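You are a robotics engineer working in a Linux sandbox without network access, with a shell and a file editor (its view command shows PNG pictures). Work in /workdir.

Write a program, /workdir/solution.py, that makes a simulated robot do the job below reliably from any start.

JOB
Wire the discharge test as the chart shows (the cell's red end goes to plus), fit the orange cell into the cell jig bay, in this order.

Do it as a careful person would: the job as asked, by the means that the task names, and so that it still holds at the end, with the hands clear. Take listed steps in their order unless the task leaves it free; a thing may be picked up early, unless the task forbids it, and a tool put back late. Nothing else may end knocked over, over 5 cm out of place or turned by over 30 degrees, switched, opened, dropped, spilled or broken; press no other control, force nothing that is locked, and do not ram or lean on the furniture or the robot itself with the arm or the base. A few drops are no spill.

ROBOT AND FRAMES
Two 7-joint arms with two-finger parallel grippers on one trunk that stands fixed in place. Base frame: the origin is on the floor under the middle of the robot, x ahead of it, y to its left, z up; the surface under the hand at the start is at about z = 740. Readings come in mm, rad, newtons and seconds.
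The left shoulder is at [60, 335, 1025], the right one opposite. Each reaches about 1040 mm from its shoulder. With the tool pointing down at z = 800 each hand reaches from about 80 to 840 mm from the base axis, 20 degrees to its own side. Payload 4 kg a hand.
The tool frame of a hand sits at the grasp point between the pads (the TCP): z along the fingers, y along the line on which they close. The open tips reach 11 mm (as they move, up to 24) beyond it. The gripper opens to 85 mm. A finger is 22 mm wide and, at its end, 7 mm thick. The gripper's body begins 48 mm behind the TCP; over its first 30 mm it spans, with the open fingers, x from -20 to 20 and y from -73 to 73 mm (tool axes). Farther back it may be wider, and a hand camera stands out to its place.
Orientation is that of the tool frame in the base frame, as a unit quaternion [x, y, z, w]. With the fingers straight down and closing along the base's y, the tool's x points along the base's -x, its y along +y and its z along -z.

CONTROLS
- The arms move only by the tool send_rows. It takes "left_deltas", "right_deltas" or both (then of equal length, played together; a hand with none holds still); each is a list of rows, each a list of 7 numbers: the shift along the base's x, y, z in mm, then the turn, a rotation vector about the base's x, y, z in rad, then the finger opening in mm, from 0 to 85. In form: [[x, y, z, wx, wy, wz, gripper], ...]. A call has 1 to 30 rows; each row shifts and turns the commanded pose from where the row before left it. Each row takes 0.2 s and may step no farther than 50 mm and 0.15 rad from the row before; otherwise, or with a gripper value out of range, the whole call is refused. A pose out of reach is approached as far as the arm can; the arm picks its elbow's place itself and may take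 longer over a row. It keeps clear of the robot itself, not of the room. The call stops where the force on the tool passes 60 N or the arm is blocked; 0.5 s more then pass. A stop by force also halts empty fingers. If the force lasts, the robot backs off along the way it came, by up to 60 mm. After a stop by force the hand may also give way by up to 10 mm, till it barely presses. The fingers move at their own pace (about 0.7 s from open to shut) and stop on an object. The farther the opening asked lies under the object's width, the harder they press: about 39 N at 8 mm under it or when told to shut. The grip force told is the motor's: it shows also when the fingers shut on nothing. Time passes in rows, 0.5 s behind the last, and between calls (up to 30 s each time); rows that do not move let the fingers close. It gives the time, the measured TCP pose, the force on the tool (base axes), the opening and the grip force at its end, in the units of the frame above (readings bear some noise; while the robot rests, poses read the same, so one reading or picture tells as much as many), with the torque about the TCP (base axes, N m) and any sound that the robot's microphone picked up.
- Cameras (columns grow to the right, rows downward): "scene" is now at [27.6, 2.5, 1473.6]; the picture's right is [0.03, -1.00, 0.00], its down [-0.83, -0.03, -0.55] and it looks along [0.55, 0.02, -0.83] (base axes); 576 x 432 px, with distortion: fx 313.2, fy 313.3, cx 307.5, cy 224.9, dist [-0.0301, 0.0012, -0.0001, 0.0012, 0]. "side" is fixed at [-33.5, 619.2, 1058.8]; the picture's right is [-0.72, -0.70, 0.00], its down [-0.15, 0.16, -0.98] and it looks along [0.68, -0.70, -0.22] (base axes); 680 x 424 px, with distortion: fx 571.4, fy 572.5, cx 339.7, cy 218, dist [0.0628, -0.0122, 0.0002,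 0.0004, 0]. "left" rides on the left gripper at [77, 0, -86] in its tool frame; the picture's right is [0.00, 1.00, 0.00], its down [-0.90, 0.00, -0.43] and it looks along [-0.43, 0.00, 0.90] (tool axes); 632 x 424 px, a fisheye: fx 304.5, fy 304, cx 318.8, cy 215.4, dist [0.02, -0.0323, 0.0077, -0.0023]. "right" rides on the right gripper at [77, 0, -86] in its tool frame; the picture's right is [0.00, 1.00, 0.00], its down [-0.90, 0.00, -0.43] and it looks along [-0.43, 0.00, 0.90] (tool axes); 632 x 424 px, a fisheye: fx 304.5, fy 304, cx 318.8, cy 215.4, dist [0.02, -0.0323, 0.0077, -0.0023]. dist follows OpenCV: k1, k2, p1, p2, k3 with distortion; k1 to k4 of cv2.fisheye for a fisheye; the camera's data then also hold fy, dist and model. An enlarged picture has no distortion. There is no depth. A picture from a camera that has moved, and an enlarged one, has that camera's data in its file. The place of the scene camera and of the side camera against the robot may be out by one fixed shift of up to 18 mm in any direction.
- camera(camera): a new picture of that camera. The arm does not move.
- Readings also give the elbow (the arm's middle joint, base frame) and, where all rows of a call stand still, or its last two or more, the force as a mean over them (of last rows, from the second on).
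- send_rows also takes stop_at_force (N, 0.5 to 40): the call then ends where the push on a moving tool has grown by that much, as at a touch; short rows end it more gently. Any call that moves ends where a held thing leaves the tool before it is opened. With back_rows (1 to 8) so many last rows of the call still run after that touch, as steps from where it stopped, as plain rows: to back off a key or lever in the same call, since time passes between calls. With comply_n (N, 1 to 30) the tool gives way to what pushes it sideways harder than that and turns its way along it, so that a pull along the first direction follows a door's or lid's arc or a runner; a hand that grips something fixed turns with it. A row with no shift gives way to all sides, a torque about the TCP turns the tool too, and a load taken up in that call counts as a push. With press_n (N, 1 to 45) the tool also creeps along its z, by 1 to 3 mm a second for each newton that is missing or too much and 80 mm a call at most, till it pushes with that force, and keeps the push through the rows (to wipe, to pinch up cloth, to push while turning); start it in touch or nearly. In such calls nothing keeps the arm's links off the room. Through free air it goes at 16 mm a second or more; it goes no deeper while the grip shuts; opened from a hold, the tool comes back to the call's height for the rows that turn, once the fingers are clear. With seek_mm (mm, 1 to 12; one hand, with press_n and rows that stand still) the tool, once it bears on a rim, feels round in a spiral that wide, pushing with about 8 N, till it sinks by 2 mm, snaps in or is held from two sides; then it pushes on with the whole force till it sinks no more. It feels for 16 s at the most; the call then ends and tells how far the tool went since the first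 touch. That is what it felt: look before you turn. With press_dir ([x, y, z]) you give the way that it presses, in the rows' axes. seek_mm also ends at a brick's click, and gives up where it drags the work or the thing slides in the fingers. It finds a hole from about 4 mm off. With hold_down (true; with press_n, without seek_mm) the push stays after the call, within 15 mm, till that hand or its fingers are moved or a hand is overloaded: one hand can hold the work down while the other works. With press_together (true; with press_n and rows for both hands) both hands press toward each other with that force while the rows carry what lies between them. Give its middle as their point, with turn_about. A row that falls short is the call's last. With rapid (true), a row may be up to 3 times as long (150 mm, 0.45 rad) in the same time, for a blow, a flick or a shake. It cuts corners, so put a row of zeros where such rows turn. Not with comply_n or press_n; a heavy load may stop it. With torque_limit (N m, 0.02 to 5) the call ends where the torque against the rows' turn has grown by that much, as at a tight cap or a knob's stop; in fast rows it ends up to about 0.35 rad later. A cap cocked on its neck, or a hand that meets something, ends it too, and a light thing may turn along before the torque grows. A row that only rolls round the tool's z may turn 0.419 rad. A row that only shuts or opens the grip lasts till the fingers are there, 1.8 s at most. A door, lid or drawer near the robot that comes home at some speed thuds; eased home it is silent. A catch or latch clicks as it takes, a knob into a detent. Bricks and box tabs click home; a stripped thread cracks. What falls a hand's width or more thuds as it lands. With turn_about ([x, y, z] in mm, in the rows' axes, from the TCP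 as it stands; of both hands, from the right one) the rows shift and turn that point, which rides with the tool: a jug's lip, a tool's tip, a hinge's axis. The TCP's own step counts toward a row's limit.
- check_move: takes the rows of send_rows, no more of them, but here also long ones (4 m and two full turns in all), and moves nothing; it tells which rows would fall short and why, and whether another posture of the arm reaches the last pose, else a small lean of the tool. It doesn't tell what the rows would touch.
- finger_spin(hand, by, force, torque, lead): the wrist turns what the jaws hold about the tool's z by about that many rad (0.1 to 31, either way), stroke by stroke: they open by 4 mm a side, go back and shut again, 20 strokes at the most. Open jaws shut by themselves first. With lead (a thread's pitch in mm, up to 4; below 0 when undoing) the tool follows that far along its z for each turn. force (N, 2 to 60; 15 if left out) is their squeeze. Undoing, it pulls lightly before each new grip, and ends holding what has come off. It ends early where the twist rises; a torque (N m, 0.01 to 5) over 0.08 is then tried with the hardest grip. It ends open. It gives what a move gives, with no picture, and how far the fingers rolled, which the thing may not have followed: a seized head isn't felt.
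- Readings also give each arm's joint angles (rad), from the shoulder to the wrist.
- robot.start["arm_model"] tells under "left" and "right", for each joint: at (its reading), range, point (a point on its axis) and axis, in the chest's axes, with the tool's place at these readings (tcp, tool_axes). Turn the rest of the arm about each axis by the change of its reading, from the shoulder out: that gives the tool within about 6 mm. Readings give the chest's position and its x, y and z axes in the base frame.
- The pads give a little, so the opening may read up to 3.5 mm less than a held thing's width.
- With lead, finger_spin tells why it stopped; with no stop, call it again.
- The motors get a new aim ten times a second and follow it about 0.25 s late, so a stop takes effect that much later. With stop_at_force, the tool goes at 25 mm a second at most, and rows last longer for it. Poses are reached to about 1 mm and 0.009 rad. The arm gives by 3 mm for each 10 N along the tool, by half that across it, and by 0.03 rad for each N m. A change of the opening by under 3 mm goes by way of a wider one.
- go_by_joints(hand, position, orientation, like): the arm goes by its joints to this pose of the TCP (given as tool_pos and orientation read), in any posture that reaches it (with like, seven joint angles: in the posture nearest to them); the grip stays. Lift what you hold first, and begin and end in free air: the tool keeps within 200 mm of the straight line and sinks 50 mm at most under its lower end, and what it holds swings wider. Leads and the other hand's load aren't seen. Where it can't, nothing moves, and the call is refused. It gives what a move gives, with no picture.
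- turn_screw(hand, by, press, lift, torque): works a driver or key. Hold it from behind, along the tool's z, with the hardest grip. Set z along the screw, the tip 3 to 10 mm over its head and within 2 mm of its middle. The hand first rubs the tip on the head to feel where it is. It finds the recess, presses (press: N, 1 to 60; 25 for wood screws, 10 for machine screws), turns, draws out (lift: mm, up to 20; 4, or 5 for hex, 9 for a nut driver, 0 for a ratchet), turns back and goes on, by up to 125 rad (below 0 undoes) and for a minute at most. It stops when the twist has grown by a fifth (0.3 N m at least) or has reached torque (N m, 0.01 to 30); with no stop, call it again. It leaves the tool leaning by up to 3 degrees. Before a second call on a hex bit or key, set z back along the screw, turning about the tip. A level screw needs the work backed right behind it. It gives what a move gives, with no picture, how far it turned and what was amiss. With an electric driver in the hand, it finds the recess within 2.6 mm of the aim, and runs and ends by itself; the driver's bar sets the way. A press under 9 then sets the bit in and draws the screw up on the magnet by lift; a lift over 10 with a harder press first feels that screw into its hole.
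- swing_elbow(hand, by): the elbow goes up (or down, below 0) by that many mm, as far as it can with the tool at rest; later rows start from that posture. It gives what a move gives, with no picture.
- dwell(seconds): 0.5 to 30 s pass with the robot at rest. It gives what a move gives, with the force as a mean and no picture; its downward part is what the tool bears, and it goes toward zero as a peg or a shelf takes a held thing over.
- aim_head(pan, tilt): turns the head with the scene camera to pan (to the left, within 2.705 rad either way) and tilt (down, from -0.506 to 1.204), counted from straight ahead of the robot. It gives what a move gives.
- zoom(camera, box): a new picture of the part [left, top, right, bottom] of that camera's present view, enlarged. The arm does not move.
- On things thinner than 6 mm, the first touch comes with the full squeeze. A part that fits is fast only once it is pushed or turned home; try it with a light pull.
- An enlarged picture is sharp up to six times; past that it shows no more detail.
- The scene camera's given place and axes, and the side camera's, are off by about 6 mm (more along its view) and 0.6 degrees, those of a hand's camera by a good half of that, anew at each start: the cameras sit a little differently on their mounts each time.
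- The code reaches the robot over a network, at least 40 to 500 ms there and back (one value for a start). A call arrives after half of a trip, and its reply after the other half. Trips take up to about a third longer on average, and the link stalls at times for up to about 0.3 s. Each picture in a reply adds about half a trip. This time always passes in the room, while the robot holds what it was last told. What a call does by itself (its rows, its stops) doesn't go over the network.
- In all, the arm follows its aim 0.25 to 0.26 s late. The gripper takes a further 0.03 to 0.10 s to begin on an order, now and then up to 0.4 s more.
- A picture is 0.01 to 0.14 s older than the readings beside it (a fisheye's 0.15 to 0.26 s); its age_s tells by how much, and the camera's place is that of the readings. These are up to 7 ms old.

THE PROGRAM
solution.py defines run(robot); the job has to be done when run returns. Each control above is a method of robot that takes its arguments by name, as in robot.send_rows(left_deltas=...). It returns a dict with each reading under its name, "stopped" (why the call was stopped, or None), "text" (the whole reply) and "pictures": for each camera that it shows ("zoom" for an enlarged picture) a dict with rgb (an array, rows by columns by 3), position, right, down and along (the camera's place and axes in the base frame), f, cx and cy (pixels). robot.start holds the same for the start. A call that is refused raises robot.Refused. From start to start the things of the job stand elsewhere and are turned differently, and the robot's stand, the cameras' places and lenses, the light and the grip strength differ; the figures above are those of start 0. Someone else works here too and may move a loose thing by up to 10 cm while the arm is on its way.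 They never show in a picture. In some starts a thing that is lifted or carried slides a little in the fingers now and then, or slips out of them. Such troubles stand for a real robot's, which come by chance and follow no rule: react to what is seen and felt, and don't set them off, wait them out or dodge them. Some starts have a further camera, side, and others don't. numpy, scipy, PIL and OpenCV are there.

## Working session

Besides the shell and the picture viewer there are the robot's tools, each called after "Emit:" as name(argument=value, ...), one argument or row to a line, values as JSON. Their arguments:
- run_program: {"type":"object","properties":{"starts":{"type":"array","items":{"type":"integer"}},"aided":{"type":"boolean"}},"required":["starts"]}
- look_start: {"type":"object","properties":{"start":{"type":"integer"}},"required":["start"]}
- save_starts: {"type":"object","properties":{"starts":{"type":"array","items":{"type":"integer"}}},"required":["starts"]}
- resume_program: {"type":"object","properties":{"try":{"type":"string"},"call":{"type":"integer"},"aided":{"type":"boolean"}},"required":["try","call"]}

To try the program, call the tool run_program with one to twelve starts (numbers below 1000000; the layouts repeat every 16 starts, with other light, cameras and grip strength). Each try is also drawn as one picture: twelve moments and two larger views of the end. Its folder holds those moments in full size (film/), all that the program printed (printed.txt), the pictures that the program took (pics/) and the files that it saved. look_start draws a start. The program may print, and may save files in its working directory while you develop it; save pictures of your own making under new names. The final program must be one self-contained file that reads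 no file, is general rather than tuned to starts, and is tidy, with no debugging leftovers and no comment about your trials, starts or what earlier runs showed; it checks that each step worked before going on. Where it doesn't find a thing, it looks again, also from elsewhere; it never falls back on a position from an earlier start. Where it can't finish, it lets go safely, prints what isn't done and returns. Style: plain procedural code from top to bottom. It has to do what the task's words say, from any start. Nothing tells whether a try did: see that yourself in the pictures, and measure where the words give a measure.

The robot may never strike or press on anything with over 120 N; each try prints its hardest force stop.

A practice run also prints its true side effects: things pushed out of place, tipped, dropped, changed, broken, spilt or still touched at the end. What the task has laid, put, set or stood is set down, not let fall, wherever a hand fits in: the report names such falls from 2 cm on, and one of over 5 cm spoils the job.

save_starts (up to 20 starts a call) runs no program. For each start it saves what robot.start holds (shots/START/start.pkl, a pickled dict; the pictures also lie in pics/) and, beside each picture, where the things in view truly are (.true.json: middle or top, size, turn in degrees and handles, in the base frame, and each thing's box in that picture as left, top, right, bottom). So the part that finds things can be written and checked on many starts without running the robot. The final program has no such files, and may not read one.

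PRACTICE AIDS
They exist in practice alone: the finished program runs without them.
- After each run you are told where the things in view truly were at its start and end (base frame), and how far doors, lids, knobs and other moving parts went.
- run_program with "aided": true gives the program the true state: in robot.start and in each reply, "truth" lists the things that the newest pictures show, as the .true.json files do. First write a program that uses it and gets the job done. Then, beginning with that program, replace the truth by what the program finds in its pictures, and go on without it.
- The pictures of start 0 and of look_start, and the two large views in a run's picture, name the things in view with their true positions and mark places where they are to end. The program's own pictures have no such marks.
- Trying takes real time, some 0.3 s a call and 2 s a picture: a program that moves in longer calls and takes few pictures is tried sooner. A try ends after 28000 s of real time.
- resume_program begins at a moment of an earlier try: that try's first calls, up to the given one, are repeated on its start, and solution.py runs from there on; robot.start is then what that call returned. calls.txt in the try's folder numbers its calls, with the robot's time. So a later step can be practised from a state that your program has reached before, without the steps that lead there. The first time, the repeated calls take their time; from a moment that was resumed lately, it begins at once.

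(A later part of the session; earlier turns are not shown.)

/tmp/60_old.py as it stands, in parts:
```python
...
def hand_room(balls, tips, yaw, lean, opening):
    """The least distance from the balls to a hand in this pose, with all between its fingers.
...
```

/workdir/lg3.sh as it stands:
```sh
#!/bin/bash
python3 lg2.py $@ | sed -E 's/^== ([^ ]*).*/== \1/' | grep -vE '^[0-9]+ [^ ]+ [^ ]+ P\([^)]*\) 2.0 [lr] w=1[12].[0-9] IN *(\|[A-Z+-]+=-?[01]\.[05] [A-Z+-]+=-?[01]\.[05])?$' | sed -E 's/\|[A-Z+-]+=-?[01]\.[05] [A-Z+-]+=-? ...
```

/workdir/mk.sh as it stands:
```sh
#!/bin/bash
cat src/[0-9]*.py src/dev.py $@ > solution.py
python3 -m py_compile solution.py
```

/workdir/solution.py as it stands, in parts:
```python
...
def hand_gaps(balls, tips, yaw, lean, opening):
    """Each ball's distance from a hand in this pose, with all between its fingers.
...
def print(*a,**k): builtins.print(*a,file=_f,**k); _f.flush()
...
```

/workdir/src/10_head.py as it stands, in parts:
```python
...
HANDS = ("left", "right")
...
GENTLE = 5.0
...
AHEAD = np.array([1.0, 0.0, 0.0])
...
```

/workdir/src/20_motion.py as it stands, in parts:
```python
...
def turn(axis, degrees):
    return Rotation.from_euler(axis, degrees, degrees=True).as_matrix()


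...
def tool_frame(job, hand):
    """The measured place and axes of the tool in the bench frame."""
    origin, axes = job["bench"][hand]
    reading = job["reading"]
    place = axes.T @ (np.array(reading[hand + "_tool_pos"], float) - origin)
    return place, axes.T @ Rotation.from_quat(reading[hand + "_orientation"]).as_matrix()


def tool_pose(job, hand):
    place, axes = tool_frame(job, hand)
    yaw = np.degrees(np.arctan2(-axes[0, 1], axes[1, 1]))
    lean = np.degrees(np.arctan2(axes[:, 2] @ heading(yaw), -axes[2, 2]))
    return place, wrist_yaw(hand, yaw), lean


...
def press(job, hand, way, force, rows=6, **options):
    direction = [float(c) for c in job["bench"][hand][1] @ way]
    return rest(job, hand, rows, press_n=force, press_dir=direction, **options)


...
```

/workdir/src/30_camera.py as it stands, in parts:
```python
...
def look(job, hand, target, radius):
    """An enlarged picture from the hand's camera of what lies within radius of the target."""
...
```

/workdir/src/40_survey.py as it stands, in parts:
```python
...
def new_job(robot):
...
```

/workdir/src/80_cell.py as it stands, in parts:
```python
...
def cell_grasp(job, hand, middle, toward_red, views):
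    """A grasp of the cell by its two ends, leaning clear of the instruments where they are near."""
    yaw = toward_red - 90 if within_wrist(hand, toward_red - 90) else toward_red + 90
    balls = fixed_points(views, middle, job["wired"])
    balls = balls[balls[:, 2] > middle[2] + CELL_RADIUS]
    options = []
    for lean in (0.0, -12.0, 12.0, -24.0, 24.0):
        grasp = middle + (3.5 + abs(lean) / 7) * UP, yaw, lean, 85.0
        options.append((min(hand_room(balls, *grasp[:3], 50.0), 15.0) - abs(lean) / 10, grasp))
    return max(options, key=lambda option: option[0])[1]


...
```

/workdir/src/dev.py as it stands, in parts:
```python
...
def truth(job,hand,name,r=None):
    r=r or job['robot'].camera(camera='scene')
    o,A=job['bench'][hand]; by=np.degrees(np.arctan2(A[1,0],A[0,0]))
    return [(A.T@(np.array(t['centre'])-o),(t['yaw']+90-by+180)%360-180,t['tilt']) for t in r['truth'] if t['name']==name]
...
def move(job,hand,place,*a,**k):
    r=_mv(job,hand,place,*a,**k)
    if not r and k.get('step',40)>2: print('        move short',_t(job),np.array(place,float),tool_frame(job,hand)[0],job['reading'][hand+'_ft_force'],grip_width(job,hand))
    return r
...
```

```bash
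cd /workdir && cat src/60_grasps.py src/70_wiring.py src/90_run.py src/dev.py
```

```text
# ---------------------------------------------------------------- choosing where to take hold

def hand_gaps(balls, tips, yaw, lean, opening):
    """Each ball's distance from a hand in this pose, with all between its fingers.

    Cables give way to the hand's flanks, so they only count against the fingertips' path.
    """
    x, y, z = ((balls[:, :3] - tips) @ tool_axes(yaw, lean)).T
    height = np.where(balls[:, 3] < CABLE_BALL, 0.0, balls[:, 3] - z)
    beside, ahead, behind = (np.interp(height, HAND_SHAPE[0], row) for row in HAND_SHAPE[1:])
    beyond = np.array([np.abs(y) - opening / 2 - beside, np.maximum(-x - ahead, x - behind), z])
    distance = np.linalg.norm(np.maximum(beyond, 0), axis=0) + np.minimum(beyond.max(0), 0)
    return distance - balls[:, 3]


def grasp_room(balls, grasp, entry, softness):
    """The room that the open fingers have as they come down `entry` away from a grasp and close in.

    A cable on the bench that they brush counts by `softness`. One that hangs must never get
    between them, where it would hook on a finger.
    """
    tips, *attitude = grasp
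    thin = balls[:, 3] < CABLE_BALL
    solids, cables = balls[~thin], balls[thin]
    path = np.linspace(tips + entry, tips + entry[2] * UP, 1 + int(np.hypot(*entry[:2]) / 12))
    hard = min(hand_gaps(solids, place, *attitude).min(initial=np.inf) for place in [*path, tips])
    gaps = hand_gaps(cables, tips + entry, *attitude)
    passed_over = cables[:, 2] < tips[2] + entry[2] + 4
    gaps[passed_over] = np.minimum(gaps[passed_over], hand_gaps(cables[passed_over], tips, *attitude))
    weights = np.where(gaps > 0, 1.0, np.where(cables[:, 2] > tips[2] + 11, 1.5, softness))
    return min(hard, (gaps * weights).min(initial=2.0))


def entries(yaw, rise_behind):
    """Offsets from a grasp at which the fingers may come down, the shortest first."""
    offsets = [-behind * heading(yaw) + beside * heading(yaw + 90)
               + UP * (12 if beside else 5 * (behind != 0)) + UP * max(behind * rise_behind, 0)
               for behind in range(-20, 61, 10) for beside in (0, -12, 12, -22, 22, -32, 32)]
    return sorted(offsets, key=np.linalg.norm)


def within_wrist(hand, yaw):
    return WRIST_SPAN[0] <= SIDE[hand] * wrist_yaw(hand, yaw) <= WRIST_SPAN[1]


def levelled(plug):
    """The plug's pose, set flat on the bench where it is that within what the pictures can tell."""
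    if plug[2] < 8 and -3 < plug[4] < 4.5:
        return np.r_[plug[:2], PLUG_HALF[2], plug[3], 0.0, plug[5]]
    return plug


def surroundings(plug, colour, cloud):
    """The balls near a plug that are not its own."""
    others = []
    for shade, balls in cloud.items():
        x, y, z = ((balls[:, :3] - plug[:3]) @ plug_axes(plug)).T
        thin = balls[:, 3] < CABLE_BALL
        body = (shade in (colour, "metal")) & (np.abs(y) < 7) & (x > -80) & (x < 20) & ((z < 14) | ~thin)
        pin = (shade != "fixed") & (np.abs(y) < 4) & (x > 13) & (x < 36) & (z < 14)
        balls = balls.copy()
        balls[(z < -2) & thin, 2] = 2.0
        others.append(balls[~body & ~pin & (np.hypot(x, y) < 125)])
    return np.concatenate(others)


def way_out(plug, balls, entry):
    """The shift that brings a held plug out from under what hangs over it, and whether it does."""
    axes = plug_axes(np.r_[plug[:4], min(plug[4], 0.0), 0.0])
    shifts = [entry + (6 - min(entry[2], 6)) * UP - back * axes[:, 0] for back in range(0, 41, 10)]
    for by in shifts:
        x, y, z = ((balls[:, :3] - plug[:3] - by * [1, 1, 0]) @ axes).T
        over = (x > 0) & (x < PIN_TIP + 2) & (np.abs(y) < 10) & (z > 1)
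        if over.sum() < 3 and along_plug(plug, PIN_TIP)[0] + by[0] < -3:
            return by, True
    return shifts[2], False


def plug_grasp(hand, plug, colour, cloud):
    """The roomiest grasp of a plug's body: its score, the hand's pose, and the ways in and out."""
    best = -np.inf, None, None, None
    if not within_wrist(hand, plug[3]) or np.abs(plug[4:]).max() > 30:
        return best
    balls = surroundings(plug, colour, cloud)
    for entry in entries(plug[3], -np.tan(np.radians(plug[4]))):
        leaving, clear = way_out(plug, balls, entry)
        for opening, behind, (lean, sink) in itertools.product(
                (20.0, 17.0), (4.0, 8.0), [(PLUG_LEAN, 2.0), (PLUG_LEAN, 0.3), (17.0, 0.6)]):
            effort = (0.02 * np.linalg.norm(entry) + 0.012 * np.linalg.norm(leaving - entry) + 1.5 * (not clear)
                      + 0.15 * (20 - opening) + 0.05 * (behind - 4 + lean - PLUG_LEAN) + 0.1 * (2 - sink))
            if 2.0 - effort > best[0]:
                grasp = along_plug(plug, -behind) - sink * UP, plug[3], lean + plug[4], opening
                score = grasp_room(balls, grasp, entry, 0.25) - effort
                best = max(best, (score, grasp, entry, leaving), key=lambda option: option[0])
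    return best


def cable_course(balls, end):
    """Along the cable from a plug at `end`: each point's way from it, place and heading toward it."""
    balls = balls[np.unique(np.round(balls[:, :3] / 2.5), axis=0, return_index=True)[1]]
    gaps = spatial.distance.squareform(spatial.distance.pdist(balls[:, :3] * [1, 1, 2.5]))
    first = np.linalg.norm(balls[:, :3] - end, axis=1).argmin()
    ways = sparse.csgraph.dijkstra(np.where(gaps < 20, gaps, 0), indices=first)
    course = []
    for k in np.flatnonzero((ways > 38) & (ways < 120) & (balls[:, 3] < CABLE_BALL)):
        near = (gaps[k] < 10) & (np.abs(ways - ways[k]) < 14)
        middle = balls[near, :3].mean(0)
        _, spreads, directions = np.linalg.svd(balls[near, :2] - middle[:2])
        if near.sum() >= 5 and spreads[1] < 0.25 * spreads[0]:
            toward = -directions[0] * np.sign((balls[near, :2] - middle[:2]) @ directions[0] @ ways[near])
            course.append((ways[near].mean(), middle, np.degrees(np.arctan2(toward[1], toward[0]))))
    return course


def cable_grasp(hand, end, colour, cloud, wanted_way):
    """The roomiest pinch of the cable behind a plug.

    It gives the score, the hand's pose, the way in, the length from there to the plug, and the
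    cable's heading toward the plug.
    """
    own = cloud[colour]
    foreign = np.concatenate([balls for shade, balls in cloud.items() if shade not in (colour, "metal")])
    best = -np.inf, None, None, 0.0, 0.0
    for way, place, toward in cable_course(own, end) if len(own) else []:
        beside = np.abs((own[:, :3] - place) @ heading(toward + 90)) > 4.5
        balls = np.concatenate([foreign, own[beside]])
        balls = balls[np.linalg.norm(balls[:, :2] - place[:2], axis=1) < 100]
        yaw = toward if within_wrist(hand, toward) else toward + 180
        grasp = place - UP * min(5.0, place[2] + 1.0), yaw, 0.0, 12.0
        for entry in entries(toward, 0.0)[:19]:
            effort = 0.02 * abs(way - wanted_way) + 0.03 * place[2] + 0.04 * np.linalg.norm(entry)
            if 2.0 - effort > best[0]:
                score = grasp_room(balls, grasp, entry, 1.0) - effort
                best = max(best, (score, grasp, entry, way, toward), key=lambda option: option[0])
    return best


def clear_spot(job, hand, colour, socket, end):
    """The freest place, and a heading that the cable will keep, for a plug that now lies at `end`."""
    outward = 1 if socket == CHART[colour][0] else -1
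    mate = CHART[colour][outward > 0]
    anchored = mate in job["wired"]
    best = np.array([-75.0, SOCKETS[mate][0] + 100 * outward if anchored else end[1], PLUG_HALF[2]])
    _, cloud = survey(job, hand, best - 20 * AHEAD)
    own = cloud[colour]
    balls = np.concatenate([own[(own[:, 3] > 4) & (np.linalg.norm(own[:, :3] - end, axis=1) > 25)]]
                           + [balls for shade, balls in cloud.items() if shade not in (colour, "metal")])
    options = []
    for x, y in itertools.product(range(-60, 16, 10), range(-36, 37, 6) if anchored else range(-66, 67, 6)):
        spot = best + [x, y, 0]
        yaw = -0.5 * outward * spot[0] * anchored
        along, across, _ = np.abs((balls[:, :3] - spot) @ turn("z", yaw)).T
        room = (np.hypot(np.maximum(along - 25, 0), across) - balls[:, 3]).min()
        inward = not anchored and y * outward < -20
        stale = np.linalg.norm(spot - end) < 15
        options.append((min(room, 22.0) - 0.05 * np.hypot(x, y) - 6.0 * (stale or inward), spot, yaw))
    return max(options, key=lambda option: option[0])[1:]


# ---------------------------------------------------------------- wiring

def take(job, hand, tips, yaw, lean, opening, entry=np.zeros(3)):
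    """Come down, `entry` away from the grasp, close in and shut: the width held, or 0 where barred."""
    way = tool_axes(yaw, lean)[:, 2]
    place = tips - way * np.interp(opening, *TIP_REACH)
    low = place + entry
    job["opening"][hand] = opening
    rise(job, hand, TRAVEL_Z)
    if not all(move(job, hand, low - way * back, yaw, lean) for back in (TRAVEL_Z - low[2], 55)):
        return 0.0
    for point in [low, place + min(entry[2], 12) * UP] if entry.any() else [place - 10 * way]:
        if not move(job, hand, point, yaw, lean, step=5.0, within=0.6, stop_at_force=GENTLE):
            return 0.0
    move(job, hand, place, yaw, lean, step=2.0, stop_at_force=GENTLE)
    if np.linalg.norm(tool_frame(job, hand)[0] - place) > 3.0:
        return 0.0
    set_grip(job, hand, 0.0)
    rest(job, hand, 1)
    return grip_width(job, hand)


def let_go(job, hand, opening):
    """Open the fingers and draw them up and away."""
    set_grip(job, hand, opening)
    place, axes = tool_frame(job, hand)
    shift(job, hand, -axes[:, 2] * max(110.0 - place[2], 20.0), step=15.0)


def set_down(job, hand, z, opening):
    """Lower what the hand holds till the tool is at z or it touches, and let go."""
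    shift(job, hand, (z - tool_frame(job, hand)[0][2]) * UP, step=5.0, stop_at_force=GENTLE)
    let_go(job, hand, opening)


def holds_plug(job, hand):
    return 10.8 < grip_width(job, hand) < 13.4


def push_home(job, hand, home):
    """Push the held plug ahead, feeling for the hole if need be; tell whether it went in."""
    for force, step in [(GENTLE, 2.0), (15.0, 1.5)]:
        move(job, hand, home + 10 * AHEAD, step=step, stop_at_force=force)
        if "snap" in job["reading"]["text"]:
            return True
    if holds_plug(job, hand) and tool_frame(job, hand)[0][0] < home[0] - 1.5:
        press(job, hand, AHEAD, 18, rows=3, seek_mm=6)
    return "snap" in job["reading"]["text"] or -1.5 < tool_frame(job, hand)[0][0] - home[0] < 4.0


def plug_in(job, hand, plug, grasp, entry, leaving, socket):
    """Carry a plug to its socket and seat it, or else put it back."""
    take(job, hand, *grasp, entry)
    if not holds_plug(job, hand):
        let_go(job, hand, grasp[3])
        return
    origin, axes = tool_frame(job, hand)
    _, yaw, lean = tool_pose(job, hand)
    level = lean - plug[4]
    home = seated_pose(socket)[:3] - tool_axes(0.0, level) @ ((plug[:3] - origin) @ axes * [1, 0, 1])
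    ready = home - 30 * AHEAD
    free = origin + leaving
    route = [(free, yaw, lean), ([*free[:2], CARRY_Z], yaw, lean),
             ([min(free[0], ready[0]), free[1], CARRY_Z], yaw, lean),
             ([*ready[:2], CARRY_Z], 0.0, level), (ready, 0.0, level)]
    for done, pose in enumerate(route):
        if not move(job, hand, *pose, step=5.0, stop_at_force=8.0) or not holds_plug(job, hand):
            break
    else:
        move(job, hand, ready, 0.0, level, within=0.5)
        if push_home(job, hand, home):
            let_go(job, hand, 21.0)
            return
        done = len(route)
    if grip_width(job, hand) > 3:
        for pose in reversed(route[:done]):
            move(job, hand, *pose, step=15.0)
        set_down(job, hand, origin[2], grasp[3])
    else:
        let_go(job, hand, grasp[3])


def reseat(job, hand, socket, gap):
    """Push home a plug that stands out of its socket; lay it on the bench if pushing fails twice."""
    plug = seated_pose(socket)[:3] - gap * AHEAD
    if take(job, hand, plug - 6 * AHEAD - 2 * UP, 0.0, PLUG_LEAN, 24.0) < 10:
        let_go(job, hand, 24.0)
    elif push_home(job, hand, tool_frame(job, hand)[0] + gap * AHEAD) or socket not in job["pushed"]:
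        let_go(job, hand, 21.0)
    else:
        shift(job, hand, -45 * AHEAD, step=5.0)
        set_down(job, hand, 29.0, 20.0)
    job["pushed"].add(socket)


def move_end(job, hand, grasp, entry, way, toward, spot, facing):
    """Draw a plug out by its cable and lay it on the spot with this heading."""
    if not 0.4 < take(job, hand, *grasp, entry) < 6.0:
        let_go(job, hand, 20.0)
        return
    yaw = SIDE[hand] * np.clip(SIDE[hand] * wrist_yaw(hand, grasp[1] - toward + facing), *WRIST_SPAN)
    free = tool_frame(job, hand)[0] + [*entry[:2], 4.0]
    high = min(way + 80.0, 130.0)
    drawn = free - 25 * heading(toward)
    end = np.r_[spot[:2], 34.0] - way * heading(facing)
    beyond = end + (10 + way / 2) * heading(facing)
    for place, turned in [(free, grasp[1]), (drawn + 40 * UP, grasp[1]), ([*drawn[:2], high], grasp[1]),
                          ([*beyond[:2], high], yaw), (end, yaw)]:
        move(job, hand, place, turned, 0.0, step=5.0, stop_at_force=GENTLE)
    set_down(job, hand, end[2], 30.0)


def work_on_end(job, hand, colour, end, socket, tries):
    """Plug a loose end in, or bring it into the clear first.

    The more tries it has had where it lies, the sooner it is moved by its cable. A lead lifted so
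    with both ends loose tends to flip into a loop, so its other end gets a turn before that.
    """
    views, cloud = survey(job, hand, end - 12 * AHEAD)
    plugs = [levelled(p) for p in find_plugs(views, colour) if np.linalg.norm(p[:3] - end) < 20]
    room, *grasp = plug_grasp(hand, plugs[0], colour, cloud) if plugs else [-np.inf]
    if room <= (-3.0, 1.0, np.inf)[tries % 3]:
        if tries == 0 and job["wired"].isdisjoint(CHART[colour]):
            return
        pinch_room, *pinch = cable_grasp(hand, plugs[0][:3] if plugs else end, colour, cloud,
                                         38 + 20 * (tries // 2))
        if pinch_room > (-np.inf if tries % 3 == 2 else min(room + 3.0, -2.0)):
            move_end(job, hand, *pinch, *clear_spot(job, hand, colour, socket, end))
            return
    if room > -np.inf:
        plug_in(job, hand, plugs[0], *grasp, socket)


def next_end(ends, sockets, tried):
    """The end to work on, its socket, and how many tries it has had where it lies.

    The end with the longer way goes first, as that draws the cable clear of the other.
    """
    choices = [(end, socket, sum(np.linalg.norm(end[:2] - place) < 15 for place in tried))
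               for end, socket in zip(ends, sockets)]
    return min(choices, key=lambda c: (c[2], -abs(c[0][1] - SOCKETS[c[1]][0])))


def wire_lead(job, colour):
    """Work on a lead till both its plugs are seen seated; tell whether they were so already."""
    nearer = "left" if SOCKETS[CHART[colour][0]][0] > 0 else "right"
    tried = []
    for attempt in range(11):
        take_over(job, nearer)
        gaps = inspect_sockets(job, nearer, colour)
        free = [socket for socket in CHART[colour] if socket not in job["wired"]]
        if not free or attempt == 10:
            return attempt == 0
        proud = [socket for socket in free if gaps[socket] is not None]
        if proud:
            reseat(job, nearer, proud[0], gaps[proud[0]])
            continue
        ends = loose_ends(job, nearer, colour, len(free))
        if not ends:
            return False
        end, socket, tries = next_end(ends, free, tried)
        tried.append(end[:2])
        hand = nearer if abs(end[3]) < 55 else "left" if end[3] > 0 else "right"
        take_over(job, hand)
        work_on_end(job, hand, colour, end[:3], socket, tries)


def wire_all(job):
    """Go over the leads till one whole round finds nothing left to do."""
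    for _ in range(4):
        if all([wire_lead(job, colour) for colour in CHART]):
            return
    if len(job["wired"]) < len(SOCKETS):
        raise Trouble("not every plug could be seated")


# ---------------------------------------------------------------- the job

def run(robot):
    job = new_job(robot)
    try:
        find_instruments(job)
        for hand in ("right", "left"):
            calibrate(job, hand)
        wire_all(job)
        fit_cell(job)
        wire_all(job)
    except (Trouble, robot.Refused) as trouble:
        print(f"Stopping: {trouble}")
    for hand in HANDS:
        park(job, hand)
    for colour, sockets in CHART.items():
        for socket in set(sockets) - job["wired"]:
            print(f"Not done: the {colour} lead is not seated in {socket}.")
    if not job["cell fitted"]:
        print("Not done: the cell is not fitted into the bay.")

import pickle, builtins, time
np.set_printoptions(precision=1,suppress=True,linewidth=170)
_f=open('out.txt','w')
def print(*a,**k): builtins.print(*a,file=_f,**k); _f.flush()
def truth(job,hand,name,r=None):
    r=r or job['robot'].camera(camera='scene')
    o,A=job['bench'][hand]; by=np.degrees(np.arctan2(A[1,0],A[0,0]))
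    return [(A.T@(np.array(t['centre'])-o),(t['yaw']+90-by+180)%360-180,t['tilt']) for t in r['truth'] if t['name']==name]
_fb=fit_bench
def fit_bench(s,f,b):
    r=_fb(s,f,b); print('bench',np.round(r[0][0],2).tolist(),round(np.degrees(np.arctan2(r[0][1][1,0],r[0][1][0,0])),2),'mount',r[1][:3],np.degrees(r[1][3:]),'miss %.2f'%r[2],[len(x[1]) for x in s]); return r

_send=send
def send(job,hand,steps,**o):
    r=_send(job,hand,steps,**o); t=job['reading']['text']
    ex=[l[:110] for l in t.split('\n') if (l.startswith('heard') and l.strip()!='heard: snap') or 'out of reach' in l or (l.startswith('stopped') and 'as was asked' not in l)]
    if ex: print('      *',job['reading']['clock'],hand,tool_frame(job,hand)[0],ex)
    return r
_mp=mend_posture
def mend_posture(job,h):
    a=job['reading'][h+'_joint angles']; t=job['reading']['clock']; _mp(job,h)
    if job['reading']['clock']>t: print('posture',h,np.array(a),np.array(job['reading'][h+'_joint angles']),t,job['reading']['clock'],job['reading']['stopped'])
DATA=[]
def _slim(v): return {k:x for k,x in v.items() if k not in('depths','hidden')}
def _wrap(name,after):
    f=globals()[name]
    def g(*a,**k):
        r=f(*a,**k); after(r,*a,**k); return r
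    globals()[name]=g
_last={}
def _t(job): return '%6.1f'%job['reading']['clock']
_wrap('look_down',lambda r,job,h,*a:_last.update(v=r,job=job))
def _a(r,job,h,c): print(_t(job),c,'gaps',{k:g and float(g) for k,g in r.items()}); DATA.append(('inspect',job['reading']['clock'],h,c,_slim(_last['v']),job['tone'][h]))
_wrap('inspect_sockets',_a)
def _a(r,job,h,c,n): print(_t(job),'  ends',r); DATA.append(('ends',job['reading']['clock'],h,c,_slim(_last['v']),job['tone'][h],set(job['wired'])))
_wrap('loose_ends',_a)
_wrap('survey',lambda r,job,h,c:DATA.append(('survey',job['reading']['clock'],h,c,[_slim(v) for v in r[0]],job['tone'][h],set(job['wired']))))
_loc=lambda v,yaw:'%.0f/%.0f'%tuple((v@turn('z',yaw))[:2]*[-1,1]+0.01)
_wrap('plug_grasp',lambda r,h,p,c,cl:print('         plug',p,'room %.1f'%r[0],h[0]+('' if r[1] is None else ' o%.0f l%.0f s%s d%s'%(r[1][3],r[1][2]-p[4],_loc(r[2],p[3]),_loc(r[3],p[3])))))
_wrap('cable_grasp',lambda r,*a:print('         pinch %.1f'%r[0],r[1] and r[1][0],'way %.0f toward %.0f'%r[3:],r[1] and _loc(r[2],r[4])))
_wrap('clear_spot',lambda r,job,*a:print(_t(job),'  spot %.0f/%.0f y%.0f'%(r[0][0],r[0][1],r[1])))
_wrap('take',lambda r,job,h,tips,*a:print(_t(job),'  took',r,tool_frame(job,h)[0]+tool_frame(job,h)[1][:,2]*24.5-tips))
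_wrap('push_home',lambda r,job,h,home:print(_t(job),'  pushed',r,tool_frame(job,h)[0]-home,grip_width(job,h)))
for _n in('plug_in','move_end','reseat'): _wrap(_n,lambda r,job,*a,_n=_n:print(_t(job),' ',_n))
_mv=move
def move(job,hand,place,*a,**k):
    r=_mv(job,hand,place,*a,**k)
    if not r and k.get('step',40)>2: print('        move short',_t(job),np.array(place,float),tool_frame(job,hand)[0],job['reading'][hand+'_ft_force'],grip_width(job,hand))
    return r
_send2=send
def send(job,hand,steps,**o):
    r=_send2(job,hand,steps,**o); return r
if 'run' in globals():
    _run=run
    def run(robot):
        try: _run(robot)
        finally: pickle.dump(DATA,open('data.pkl','wb'))
_wrap('measure_cell',lambda r,job,*a:print(_t(job),'cell',r and r[:2]))
_wrap('carry_cell',lambda r,job,*a:print(_t(job),'carried',r))
_wrap('press_cell',lambda r,job,*a:print(_t(job),'pressed',r))
_wrap('plus_heading',lambda r,job,*a:print(_t(job),'plus',r))

CAP=1700
_ins=inspect_sockets
def inspect_sockets(job,*a):
    if job['reading']['clock']>CAP: raise Trouble('dev clock cap')
    return _ins(job,*a)
```

```bash
cd /workdir && python3 - <<'E'
import re
p='src/80_cell.py'; s=open(p).read()
s=s.replace("options.append((min(hand_room(balls, *grasp[:3], 50.0), 15.0) - abs(lean) / 10, grasp))",
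"options.append((hand_gaps(balls, *grasp[:3], 50.0).min(initial=15.0) - abs(lean) / 10, grasp))")
open(p,'w').write(s)
E
cat > chk.py <<'E'
import ast, symtable, builtins, sys, inspect, importlib.util
p=sys.argv[1] if len(sys.argv)>1 else 'solution.py'
src=open(p).read()
top=symtable.symtable(src,p,'exec')
glob={s.get_name() for s in top.get_symbols() if s.is_assigned() or s.is_imported() or s.is_namespace()}
used=set()
def walk(t):
    for s in t.get_symbols():
        if s.is_referenced() and (s.is_global() or t is top):
            used.add(s.get_name())
            if s.get_name() not in glob and not hasattr(builtins,s.get_name()): print('UNDEFINED',s.get_name(),'in',t.get_name())
        if t is not top and s.is_local() and not s.is_referenced() and not s.get_name().startswith(('_','.')):
            def ref(c): return any((x.get_name()==s.get_name() and x.is_free()) for x in c.get_symbols())
            if not any(ref(c) for c in t.get_children()): print('unused local',s.get_name(),'in',t.get_name())
    for c in t.get_children(): walk(c)
walk(top)
print('unused globals',glob-used-{'run'})
tree=ast.parse(src)
defs={n.name:n for n in tree.body if isinstance(n,ast.FunctionDef)}
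for n in ast.walk(tree):
    if isinstance(n,ast.Call) and isinstance(n.func,ast.Name) and n.func.id in defs:
        d=defs[n.func.id].args
        if any(isinstance(a,ast.Starred) for a in n.args) or d.vararg: continue
        k=len(n.args)+sum(1 for w in n.keywords if w.arg in [a.arg for a in d.args])
        if not len(d.args)-len(d.defaults)<=k<=len(d.args): print('ARGS',n.func.id,n.lineno)
print('long lines',[(i+1,len(l)) for i,l in enumerate(src.split('\n')) if len(l)>110])
E
cat src/[0-9]*.py > /tmp/final.py; python3 chk.py /tmp/final.py; ./lg3.sh 013_start57,013_start52,013_start48 | cut -c1-200
```

```text
unused local axes in send
unused local bench in find_instruments
unused local spots in bench_colour
unused local count in stock_mask
unused local shown in plug_seeds
unused local view in inspect_sockets
unused local top in fixed_points
unused local hand in survey
unused local yaw in entries
unused local rise_behind in entries
unused local entry in way_out
unused local tried in next_end
unused local tone in place_cell
unused local z in place_cell
unused local shape in place_cell
unused local red in plus_heading
unused local patch in plus_heading
unused globals set()
long lines [(634, 114), (664, 113), (665, 120), (669, 115), (712, 117), (817, 112), (1134, 111)]
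== 013_start57
65 V-=- S-=- P(-110,132,6 y29 p0 r2) 1.9 l w=12.0 pushed False 4.4 -1.1 -0.7 12.0 *heard: pop  
124 V-=- S-=- P(-128,177,6 y30 p0 r-2) 1.9 l w=12.2 pushed False 4.3 -0.9 -1.7 12.2 *heard: pop  
184 V-=- S-=- P(-80,115,6 y17 p0 r3) 1.9 l w=12.1 IN  
234 V-=- S-=0.0 P(-115,182,6 y66 p0 r-2) 1.9 l w=12.2 IN  
287 V+=- S+=- P(-97,60,6 y1 p0 r-4) 1.0 l s50/0 d50/0 w=12.1 IN  
349 V+=0.0 S+=- P(-102,14,6 y-58 p0 r5) 1.9 r w=12.1 IN  
417 F-=- IN=- P(-70,-85,6 y-12 p0 r1) 1.9 r w=12.1 IN  
464 F-=- IN=0.0 P(-49,-40,6 y25 p0 r-2) 1.9 r w=12.0 pushed False 5.2 0.5 -1.5 12.0 *heard: pop  
522 F-=- IN=0.0 P(-52,-41,6 y27 p0 r-2) 1.9 r w=11.6 IN  
574 F+=- L+=- P(-72,-141,6 y24 p0 r-3) 1.9 r w=12.2 IN  
626 F+=0.0 L+=- P(-44,-184,6 y-23 p0 r5) 1.9 r w=11.8 IN  
676 OUT=- L-=- P(-129,-256,6 y-21 p0 r1) 1.9 r w=12.0 IN  
724 OUT=- L-=-0.5 P(-92,-150,6 y52 p0 r0) 1.9 r w=11.7 IN  
792 OUT=0.0 L-=0.0 plus 90 cell 1.8 234.8 12.5 -163.3
== 013_start52
70 V-=- S-=- P(-96,116,6 y-2 p0 r4) 1.9 l w=12.2 IN  
122 V-=- S-=0.0 P(-81,162,6 y46 p0 r-3) 1.9 l w=12.1 IN  
174 V+=- S+=- P(-125,77,6 y15 p0 r-2) 0.7 l o17 s30/0 d50/0 w=12.3 IN  
236 V+=-0.5 S+=- P(-92,20,6 y-53 p0 r4) 1.9 r w=11.8 IN  
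305 F-=- IN=- P(-97,-61,6 y-38 p0 r3) 1.9 r w=11.7 IN  
356 F-=- IN=-0.5 P(-66,-34,6 y16 p0 r-1) 1.9 r w=11.9 IN  
408 F+=- L+=- P(-127,-116,6 y-12 p0 r-1) -2.9 r s20/0 d50/0 short(-152,-113,34>-154,-110,33) w=0.0 +5.9  
438 F+=- L+=- P(-142,-162,6 y-12 p0 r0) 1.9 r w=11.8 IN  
492 F+=- L+=0.0 P(-114,-110,6 y54 p0 r-2) 0.1 r o17 s-10/0 d-10/0 w=12.2 IN  
552 OUT=- L-=- P(-73,-252,6 y25 p0 r-0) 1.9 r w=12.0 IN  
606 OUT=0.5 L-=- P(-60,-266,6 y-34 p0 r0) 1.7 r w=12.2 IN  
677 OUT=0.5 L-=0.5 plus 90 cell -96.7 227 12.5 -172.6
== 013_start48
74 V-=- S-=- P(-124,118,6 y-4 p0 r3) 0.0 l w=12.1 IN  
132 V-=- S-=0.0 P(-99,168,6 y54 p0 r-2) 1.9 l w=11.9 IN  
188 V+=- S+=- P(-54,68,6 y-26 p0 r-4) 1.5 l s0/22 d0/22 w=11.9 IN  
244 V+=-0.5 S+=- P(-73,25,6 y-42 p0 r7) 1.9 l w=11.5 IN  
303 F-=- IN=- P(-103,-78,6 y25 p0 r4) 1.9 r w=12.1 IN  
356 F-=- IN=-0.5 P(-100,-12,6 y58 p0 r-2) 1.9 l w=12.2 IN  
420 F+=- L+=- P(-82,-130,6 y6 p0 r-4) 1.7 r s0/-12 d0/-12 w=12.1 IN  
478 F+=-0.5 L+=- P(-68,-170,6 y-42 p0 r5) 1.9 r w=12.2 IN  
535 OUT=- L-=- P(-76,-241,6 y21 p0 r-1) 1.9 r w=12.0 IN  
590 OUT=-0.5 L-=- P(-55,-270,6 y-37 p0 r2) 1.3 r l17 w=12.1 IN  
662 OUT=0.0 L-=0.0 plus 90 cell -59.4 233.2 12.5 160.8
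```

```bash
cd /workdir && sed -n 1,40p runs/013_start57/out.txt | cut -c1-200; ls runs/013_start57; grep -n -i "snap\|pop" runs/013_start57/calls.txt | cut -c1-260 | head -30
```

```text
posture right [-0.3  0.3 -1.   1.5  0.3  1.5  2.5] [-0.5  0.7 -1.5  1.6  0.7  1.5  2.1] 0.0 2.1 None
      * 14.6 right [ -56.5 -163.4  129.6] ['right hand out of reach, approached as far as the arm can: row 5 (row 5: joint 4 at its end (1 is at the shoul']
      * 15.4 right [ -55.6 -162.5  129.5] ['right hand out of reach, approached as far as the arm can: row 1 (row 1: joint 4 at its end (1 is at the shoul']
        move short   15.4 [ -63.6 -159.7  128.2] [ -55.6 -162.5  129.5] [0.4, 0.1, 0.1] 84.8
bench [500.53, -12.69, 739.7] -0.13 mount [-2.4 -0.3 -1.2] [-0.  -0.2  0.1] miss 0.28 [6, 7, 4, 6, 4, 6]
bench [500.62, -10.97, 740.31] 0.01 mount [ 1.3 -2.7  3.2] [ 0.4  0.5 -0.1] miss 0.36 [6, 8, 6, 6, 5, 6]
  65.0 green gaps {'V-': None, 'S-': None}
  67.8   ends [array([-136.,  176.,    6.,   36.,    0.,    0.]), array([-111.,  131.,    6.,   24.,    0.,    0.])]
         plug [-109.9  132.2    6.    28.8    0.     2.4] room 1.9 l o20 l8 s0/0 d0/0
  89.6   took 12.0 [ 0.2 -0.2  0.7]
 110.0   pushed False [ 4.4 -1.1 -0.7] 12.0
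      * 111.3 left [-38.   63.7  60.1] ['heard: pop']
 121.1   plug_in
 124.3 green gaps {'V-': None, 'S-': None}
 127.1   ends [array([-129.,  178.,    6.,   36.,    0.,    0.]), array([-112.,  130.,    6.,   24.,    0.,    0.])]
         plug [-127.5  177.3    6.    29.7    0.    -2.3] room 1.9 l o20 l8 s0/0 d0/0
 148.1   took 12.2 [-0.2  0.2  0.9]
 169.6   pushed False [ 4.3 -0.9 -1.7] 12.2
      * 170.8 left [-41.  161.6  60.1] ['heard: pop']
 180.6   plug_in
 183.8 green gaps {'V-': None, 'S-': None}
 186.3   ends [array([-128.,  179.,    6.,   36.,    0.,    0.]), array([-80., 114.,   6.,  12.,   0.,   0.])]
         plug [-79.8 115.1   6.   16.8   0.    2.8] room 1.9 l o20 l8 s0/0 d0/0
 209.4   took 12.1 [ 0.1 -0.3  0.6]
 228.3   pushed True [ 0.2 -0.7  0. ] 12.1
 230.7   plug_in
 233.5 green gaps {'V-': None, 'S-': np.float64(0.0)}
 236.0   ends [array([-116.,  182.,    6.,   72.,    0.,    0.])]
         plug [-114.8  182.2    6.    65.9    0.    -2.4] room 1.9 l o20 l8 s0/0 d0/0
 259.7   took 12.2 [ 0.1  0.2 -0.6]
 279.7   pushed True [ 0.3 -0.8 -0. ] 12.2
 282.1   plug_in
 284.7 green gaps {'V-': np.float64(0.0), 'S-': -0.5}
 287.1 yellow gaps {'V+': None, 'S+': None}
 289.9   ends [array([-97.,  60.,   6.,   0.,   0.,   0.]), array([-97.,  11.,   6.,   0.,   0.,   0.])]
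         plug [-97.3  60.1   6.    1.2   0.   -3.9] room 1.0 l o20 l8 s50/0 d50/0
 320.9   took 12.1 [ 1.2  0.4 -0.5]
 344.4   pushed True [-0.3 -0.9 -0.3] 12.1
 346.8   plug_in
 349.4 yellow gaps {'V+': np.float64(0.0), 'S+': None}
calls.txt
data.pkl
film
film.png
out.txt
pics
printed.txt
solution.py
```

```bash
cd /workdir && grep -h "pushed" runs/01[123]_*/out.txt | awk '{print $3}' | sort | uniq -c; grep "pushed False" runs/01[0123]_*/out.txt | cut -c1-120; python3 - <<'E'
import glob,re,numpy as np
for d in sorted(glob.glob('runs/013_*')):
    xs=[float(re.search(r'\[\s*(-?[\d.]+)',l).group(1)) for l in open(d+'/out.txt') if 'pushed' in l]
    print(d,xs)
E
```

```text
      7 False
    359 True
runs/010_start17/out.txt: 814.9   pushed False [-3.2  0.2  2. ] 12.2
runs/010_start19/out.txt: 779.7   pushed False [-2.   0.5  2.8] 11.9
runs/010_start19/out.txt:1216.5   pushed False [-3.4  0.   0.9] 11.9
runs/010_start19/out.txt:1309.5   pushed False [-5.4 -0.2  1.7] 11.9
runs/010_start19/out.txt:1391.2   pushed False [-3.4 -0.4  2.1] 12.0
runs/010_start19/out.txt:1527.7   pushed False [-5.6 -1.1  2.3] 12.2
runs/010_start19/out.txt:1587.4   pushed False [-3.5 -1.5  0.6] 12.0
runs/010_start19/out.txt:1713.7   pushed False [-2.5  0.6  1.5] 11.8
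runs/010_start19/out.txt:1792.2   pushed False [-1.5  0.1  1.9] 12.2
runs/010_start19/out.txt:1933.6   pushed False [-2.2  0.7  0.2] 11.8
runs/010_start19/out.txt:2024.4   pushed False [-2.   0.4 -0.6] 11.8
runs/010_start19/out.txt:2113.2   pushed False [-5.4 -1.1  1. ] 11.9
runs/010_start19/out.txt:2207.6   pushed False [-4.9 -0.9  1.7] 12.1
runs/010_start19/out.txt:2298.9   pushed False [-2.  -0.7  0.5] 12.0
runs/010_start19/out.txt:2403.2   pushed False [-3.4 -0.7  1.1] 12.1
runs/010_start19/out.txt:2466.9   pushed False [-2.  -0.2  3.5] 11.7
runs/010_start19/out.txt:2536.9   pushed False [-2.6  0.3  3. ] 12.0
runs/010_start19/out.txt:2680.2   pushed False [-2.1  0.1  2.1] 12.0
runs/010_start19/out.txt:2745.3   pushed False [-2.4  1.4  2.8] 12.0
runs/010_start19/out.txt:2838.7   pushed False [-3.8 -1.9  0.7] 12.2
runs/010_start21/out.txt:2087.8   pushed False [-3.7 -0.7  1.1] 11.9
runs/010_start21/out.txt:2205.5   pushed False [-2.6 -0.9  2.3] 12.1
runs/010_start21/out.txt:2407.2   pushed False [-2.4  0.4 -1.4] 12.1
runs/010_start21/out.txt:2510.1   pushed False [-1.9 -0.7  1.9] 12.0
runs/010_start21/out.txt:2606.0   pushed False [-2.   0.6  1.7] 11.7
runs/010_start22/out.txt:1790.6   pushed False [-4.3 -1.4  1.6] 12.2
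runs/010_start22/out.txt:1932.5   pushed False [-4.7 -0.4  1.2] 12.0
runs/010_start22/out.txt:2384.0   pushed False [-3.1 -0.1  1.6] 12.1
runs/010_start22/out.txt:2468.6   pushed False [-3.2  0.1  2.4] 11.9
runs/010_start22/out.txt:2555.2   pushed False [-3.9 -0.   1.4] 12.1
runs/010_start22/out.txt:2643.6   pushed False [-5.8  0.2  2. ] 11.9
runs/010_start22/out.txt:2760.2   pushed False [-3.3 -1.3  0.7] 11.7
runs/010_start22/out.txt:3055.0   pushed False [-2.9  0.3  2. ] 11.9
runs/011_start20/out.txt: 607.0   pushed False [-4.4  0.1  4.7] 12.2
runs/012_start400005/out.txt: 514.8   pushed False [-2.2  1.9  3.7] 12.0
runs/012_start731236/out.txt: 384.3   pushed False [ 2.4 -0.6 -0.1] 12.4
runs/012_start812343/out.txt: 238.9   pushed False [-3.2  0.3  2.1] 12.1
runs/013_start57/out.txt: 110.0   pushed False [ 4.4 -1.1 -0.7] 12.0
runs/013_start57/out.txt: 169.6   pushed False [ 4.3 -0.9 -1.7] 12.2
runs/013_start57/out.txt: 508.2   pushed False [ 5.2  0.5 -1.5] 12.0
runs/013_start48 [0.3, -0.0, 0.0, -0.4, 0.5, -0.4, 0.1, -0.2, 0.4, -0.3]
runs/013_start50 [-0.1, -0.0, -0.3, -0.7, 0.3, -0.2, -0.3, -0.3, -0.0, -0.4]
runs/013_start51 [0.4, -0.2, 0.3, 0.3, 0.4, -0.0, -0.5, -0.5, -0.1, 0.1]
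runs/013_start52 [0.1, 0.6, 0.4, 2.3, 0.1, 0.6, -0.8, -0.1, 0.2, -0.5]
runs/013_start53 [0.2, -0.6, 0.1, -0.7, 0.3, 0.1, 0.0, -0.0, 0.6, 0.1]
runs/013_start54 [0.0, -1.1, 0.5, 0.1, 0.4, -0.1, 0.2, -0.6, -0.2, 0.5]
runs/013_start55 [0.8, -0.6, 0.3, 0.1, 0.7, 0.3, 0.5, -0.2, 0.1, 0.2]
runs/013_start56 [-0.5, -1.1, -0.4, 0.7, 0.6, 0.9, -0.5, -0.7, 0.4, -0.9]
runs/013_start57 [4.4, 4.3, 0.2, 0.3, -0.3, 0.1, 1.0, 5.2, -0.3, -0.4, 0.0, 0.5, -0.1]
runs/013_start59 [-0.2, 0.5, -0.0, -0.3, 0.4, -0.6, -0.3, 0.2, 0.8, -0.4]
runs/013_start60 [-0.5, -0.3, 0.6, -1.0, 0.5, -0.8, -0.5, 0.5, 0.1, 1.2]
runs/013_start62 [0.6, 0.3, -0.2, -0.4, -0.0, 0.1, -0.6, 0.1, -0.0, -0.5]
```

```bash
cd /workdir && awk '{print}' runs/013_start57/calls.txt | sed -n 55,100p | cut -c1-220; cat runs/013_start57/printed.txt | head; ls runs/013_start57/film runs/013_start57/pics | head -40
```

```text
55 76.9 s send_rows
56 77.0 s zoom
57 81.9 s send_rows
58 82.9 s send_rows
59 85.3 s send_rows
60 86.0 s send_rows
61 87.6 s send_rows
62 88.8 s send_rows
63 89.6 s send_rows
64 90.6 s send_rows
65 93.6 s send_rows
66 94.4 s send_rows
67 98.8 s send_rows
68 100.6 s send_rows
69 101.4 s send_rows
70 105.1 s send_rows
71 108.0 s send_rows
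72 110.0 s send_rows
73 111.3 s send_rows
74 112.1 s send_rows
75 113.3 s send_rows
76 115.3 s send_rows
77 116.1 s send_rows
78 117.5 s send_rows
79 118.3 s send_rows
80 119.3 s send_rows
81 121.1 s send_rows
82 121.9 s send_rows
83 124.3 s send_rows
84 124.3 s zoom
85 127.1 s send_rows
86 127.2 s zoom
87 131.3 s send_rows
88 131.4 s zoom
89 133.9 s send_rows
90 133.9 s zoom
91 136.3 s send_rows
92 136.4 s zoom
93 141.1 s send_rows
94 142.1 s send_rows
95 144.5 s send_rows
96 146.1 s send_rows
97 147.3 s send_rows
98 148.1 s send_rows
99 149.1 s send_rows
100 152.1 s send_rows
Traceback (most recent call last):
  File "solution.py", line 1293, in run
    try: _run(robot)
         ~~~~^^^^^^^
  File "solution.py", line 1226, in run
    fit_cell(job)
runs/013_start57/film:
00_0s.png
01_39s.png
02_65s.png
03_105s.png
04_131s.png
05_186s.png
06_240s.png
07_342s.png
08_429s.png
09_595s.png
10_697s.png
11_806s.png

runs/013_start57/pics:
000_left.json
000_left.png
000_right.json
000_right.png
000_scene.json
000_scene.png
000_side.json
000_side.png
005_zoom.json
005_zoom.png
007_zoom.json
007_zoom.png
010_zoom.json
010_zoom.png
014_zoom.json
014_zoom.png
018_zoom.json
018_zoom.png
020_zoom.json
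020_zoom.png
024_zoom.json
024_zoom.png
026_zoom.json
026_zoom.png
030_zoom.json
```

```bash
cd /workdir && cat > src/t57.py <<'E'

def run(robot):
    job=new_job(robot)
    h='left'
    job['bench']={x:(np.array([500.62,-10.97,740.31]),turn('z',0.01)) for x in HANDS}
    job['mount'][h]=np.r_[1.3,-2.7,3.2,np.radians([0.4,0.5,-0.1])]
    job['opening'][h]=0.0
    def show(tag):
        r=job['reading']; builtins.print(tag,r['clock'],tool_pose(job,h),r['left_ft_force'],r['left_grip_width'],[l for l in r['text'].split('\n') if l.startswith(('heard','stopped'))])
        p,a=tool_frame(job,h)
        look(job,h,p+a[:,2]*20+[10,0,0],45)
        builtins.print('   truth',[(np.round(c,1).tolist(),round(y,1),t) for c,y,t in truth(job,h,'green plug',None)] , [ (t['name'],t['centre']) for t in robot.camera(camera='left')['truth'] if 'green' in t['name']])
    show('start')
    ready=tool_frame(job,h)[0]; home=ready+30*AHEAD
    for force, step in [(GENTLE, 2.0), (15.0, 1.5)]:
        move(job, h, home + 10 * AHEAD, step=step, stop_at_force=force)
        show('push')
    press(job, h, AHEAD, 18, rows=3, seek_mm=6)
    builtins.print(job['reading']['text'])
    show('press')
E
./mk.sh src/t57.py
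```

```text
(no output)
```

Emit:
resume_program(
  try="013_start57",
  call=69,
  aided=true,
)

```text
start 57: the program crashed; ended at 100 s after 0 calls; force stops 0; side effects: test plug green b is still touched; picture: runs/014_start57/film.png
truly, at the start (base frame, mm): green jumper lead middle [303.0, 100.0, 743.0]; green plug middle [373.0, 168.0, 746.0], turned -61.0 degrees; green plug middle [398.0, 124.0, 746.0], turned -61.0 degrees; yellow jumper lead middle [317.0, 23.0, 743.0]; yellow plug middle [411.0, 48.0, 746.0], turned -90.0 degrees; yellow plug middle [411.0, -2.0, 746.0], turned -90.0 degrees; black jumper lead middle [351.0, -55.0, 743.0]; black plug middle [448.0, -50.0, 746.0], turned -102.0 degrees; black plug middle [438.0, -99.0, 746.0], turned -102.0 degrees; red jumper lead middle [359.0, -208.0, 743.0]; red plug middle [436.0, -149.0, 746.0], turned -67.0 degrees; red plug middle [455.0, -195.0, 746.0], turned -67.0 degrees; white jumper lead middle [281.0, -245.0, 743.0]; white plug middle [374.0, -222.0, 747.0], turned -91.0 degrees; white plug middle [376.0, -271.0, 746.0], turned -90.0 degrees; orange cell middle [502.0, 223.0, 754.0], turned -73.0 degrees
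truly, at the end (base frame, mm): green jumper lead middle [350.0, 63.0, 755.0]; green plug middle [379.0, 170.0, 746.0], turned -29.0 degrees; green plug middle [464.0, 50.0, 777.0], turned -89.0 degrees; yellow jumper lead middle [317.0, 23.0, 743.0]; yellow plug middle [411.0, 48.0, 746.0], turned -90.0 degrees; yellow plug middle [411.0, -2.0, 746.0], turned -90.0 degrees; black jumper lead middle [351.0, -55.0, 743.0]; black plug middle [448.0, -50.0, 746.0], turned -102.0 degrees; black plug middle [438.0, -99.0, 746.0], turned -102.0 degrees; red jumper lead middle [359.0, -208.0, 743.0]; red plug middle [436.0, -149.0, 746.0], turned -67.0 degrees; red plug middle [455.0, -195.0, 746.0], turned -67.0 degrees; white jumper lead middle [281.0, -245.0, 743.0]; white plug middle [374.0, -222.0, 747.0], turned -91.0 degrees; white plug middle [376.0, -271.0, 746.0], turned -90.0 degrees; orange cell middle [502.0, 223.0, 754.0], turned -73.0 degrees
start 100.3 (array([-51.9,  60.7,  59.8]), np.float64(0.2269372044252549), np.float64(8.261291389458027)) [0.5, -0.2, -0.3] 12.3 []
Traceback (most recent call last):
  File "solution.py", line 1317, in run
    show('start')
    ~~~~^^^^^^^^^
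  File "solution.py", line 1315, in show
    look(job,h,p+a[:,2]*20+[10,0,0],45)
    ~~~~^^^^^^^^^^^^^^^^^^^^^^^^^^^^^^^
  File "solution.py", line 240, in look
    lens = job["robot"].start["pictures"][hand]
           ~~~~~~~~~~~~~~~~~~~~~~~~~~~~~~^^^^^^
KeyError: 'left'
```

```bash
cd /workdir && python3 - <<'E'
s=open('src/t57.py').read()
s=s.replace("    job=new_job(robot)\n","    job=new_job(robot)\n    robot.start['pictures']['left']=robot.camera(camera='left')['pictures']['left']\n")
open('src/t57.py','w').write(s)
E
./mk.sh src/t57.py
```

```text
(no output)
```

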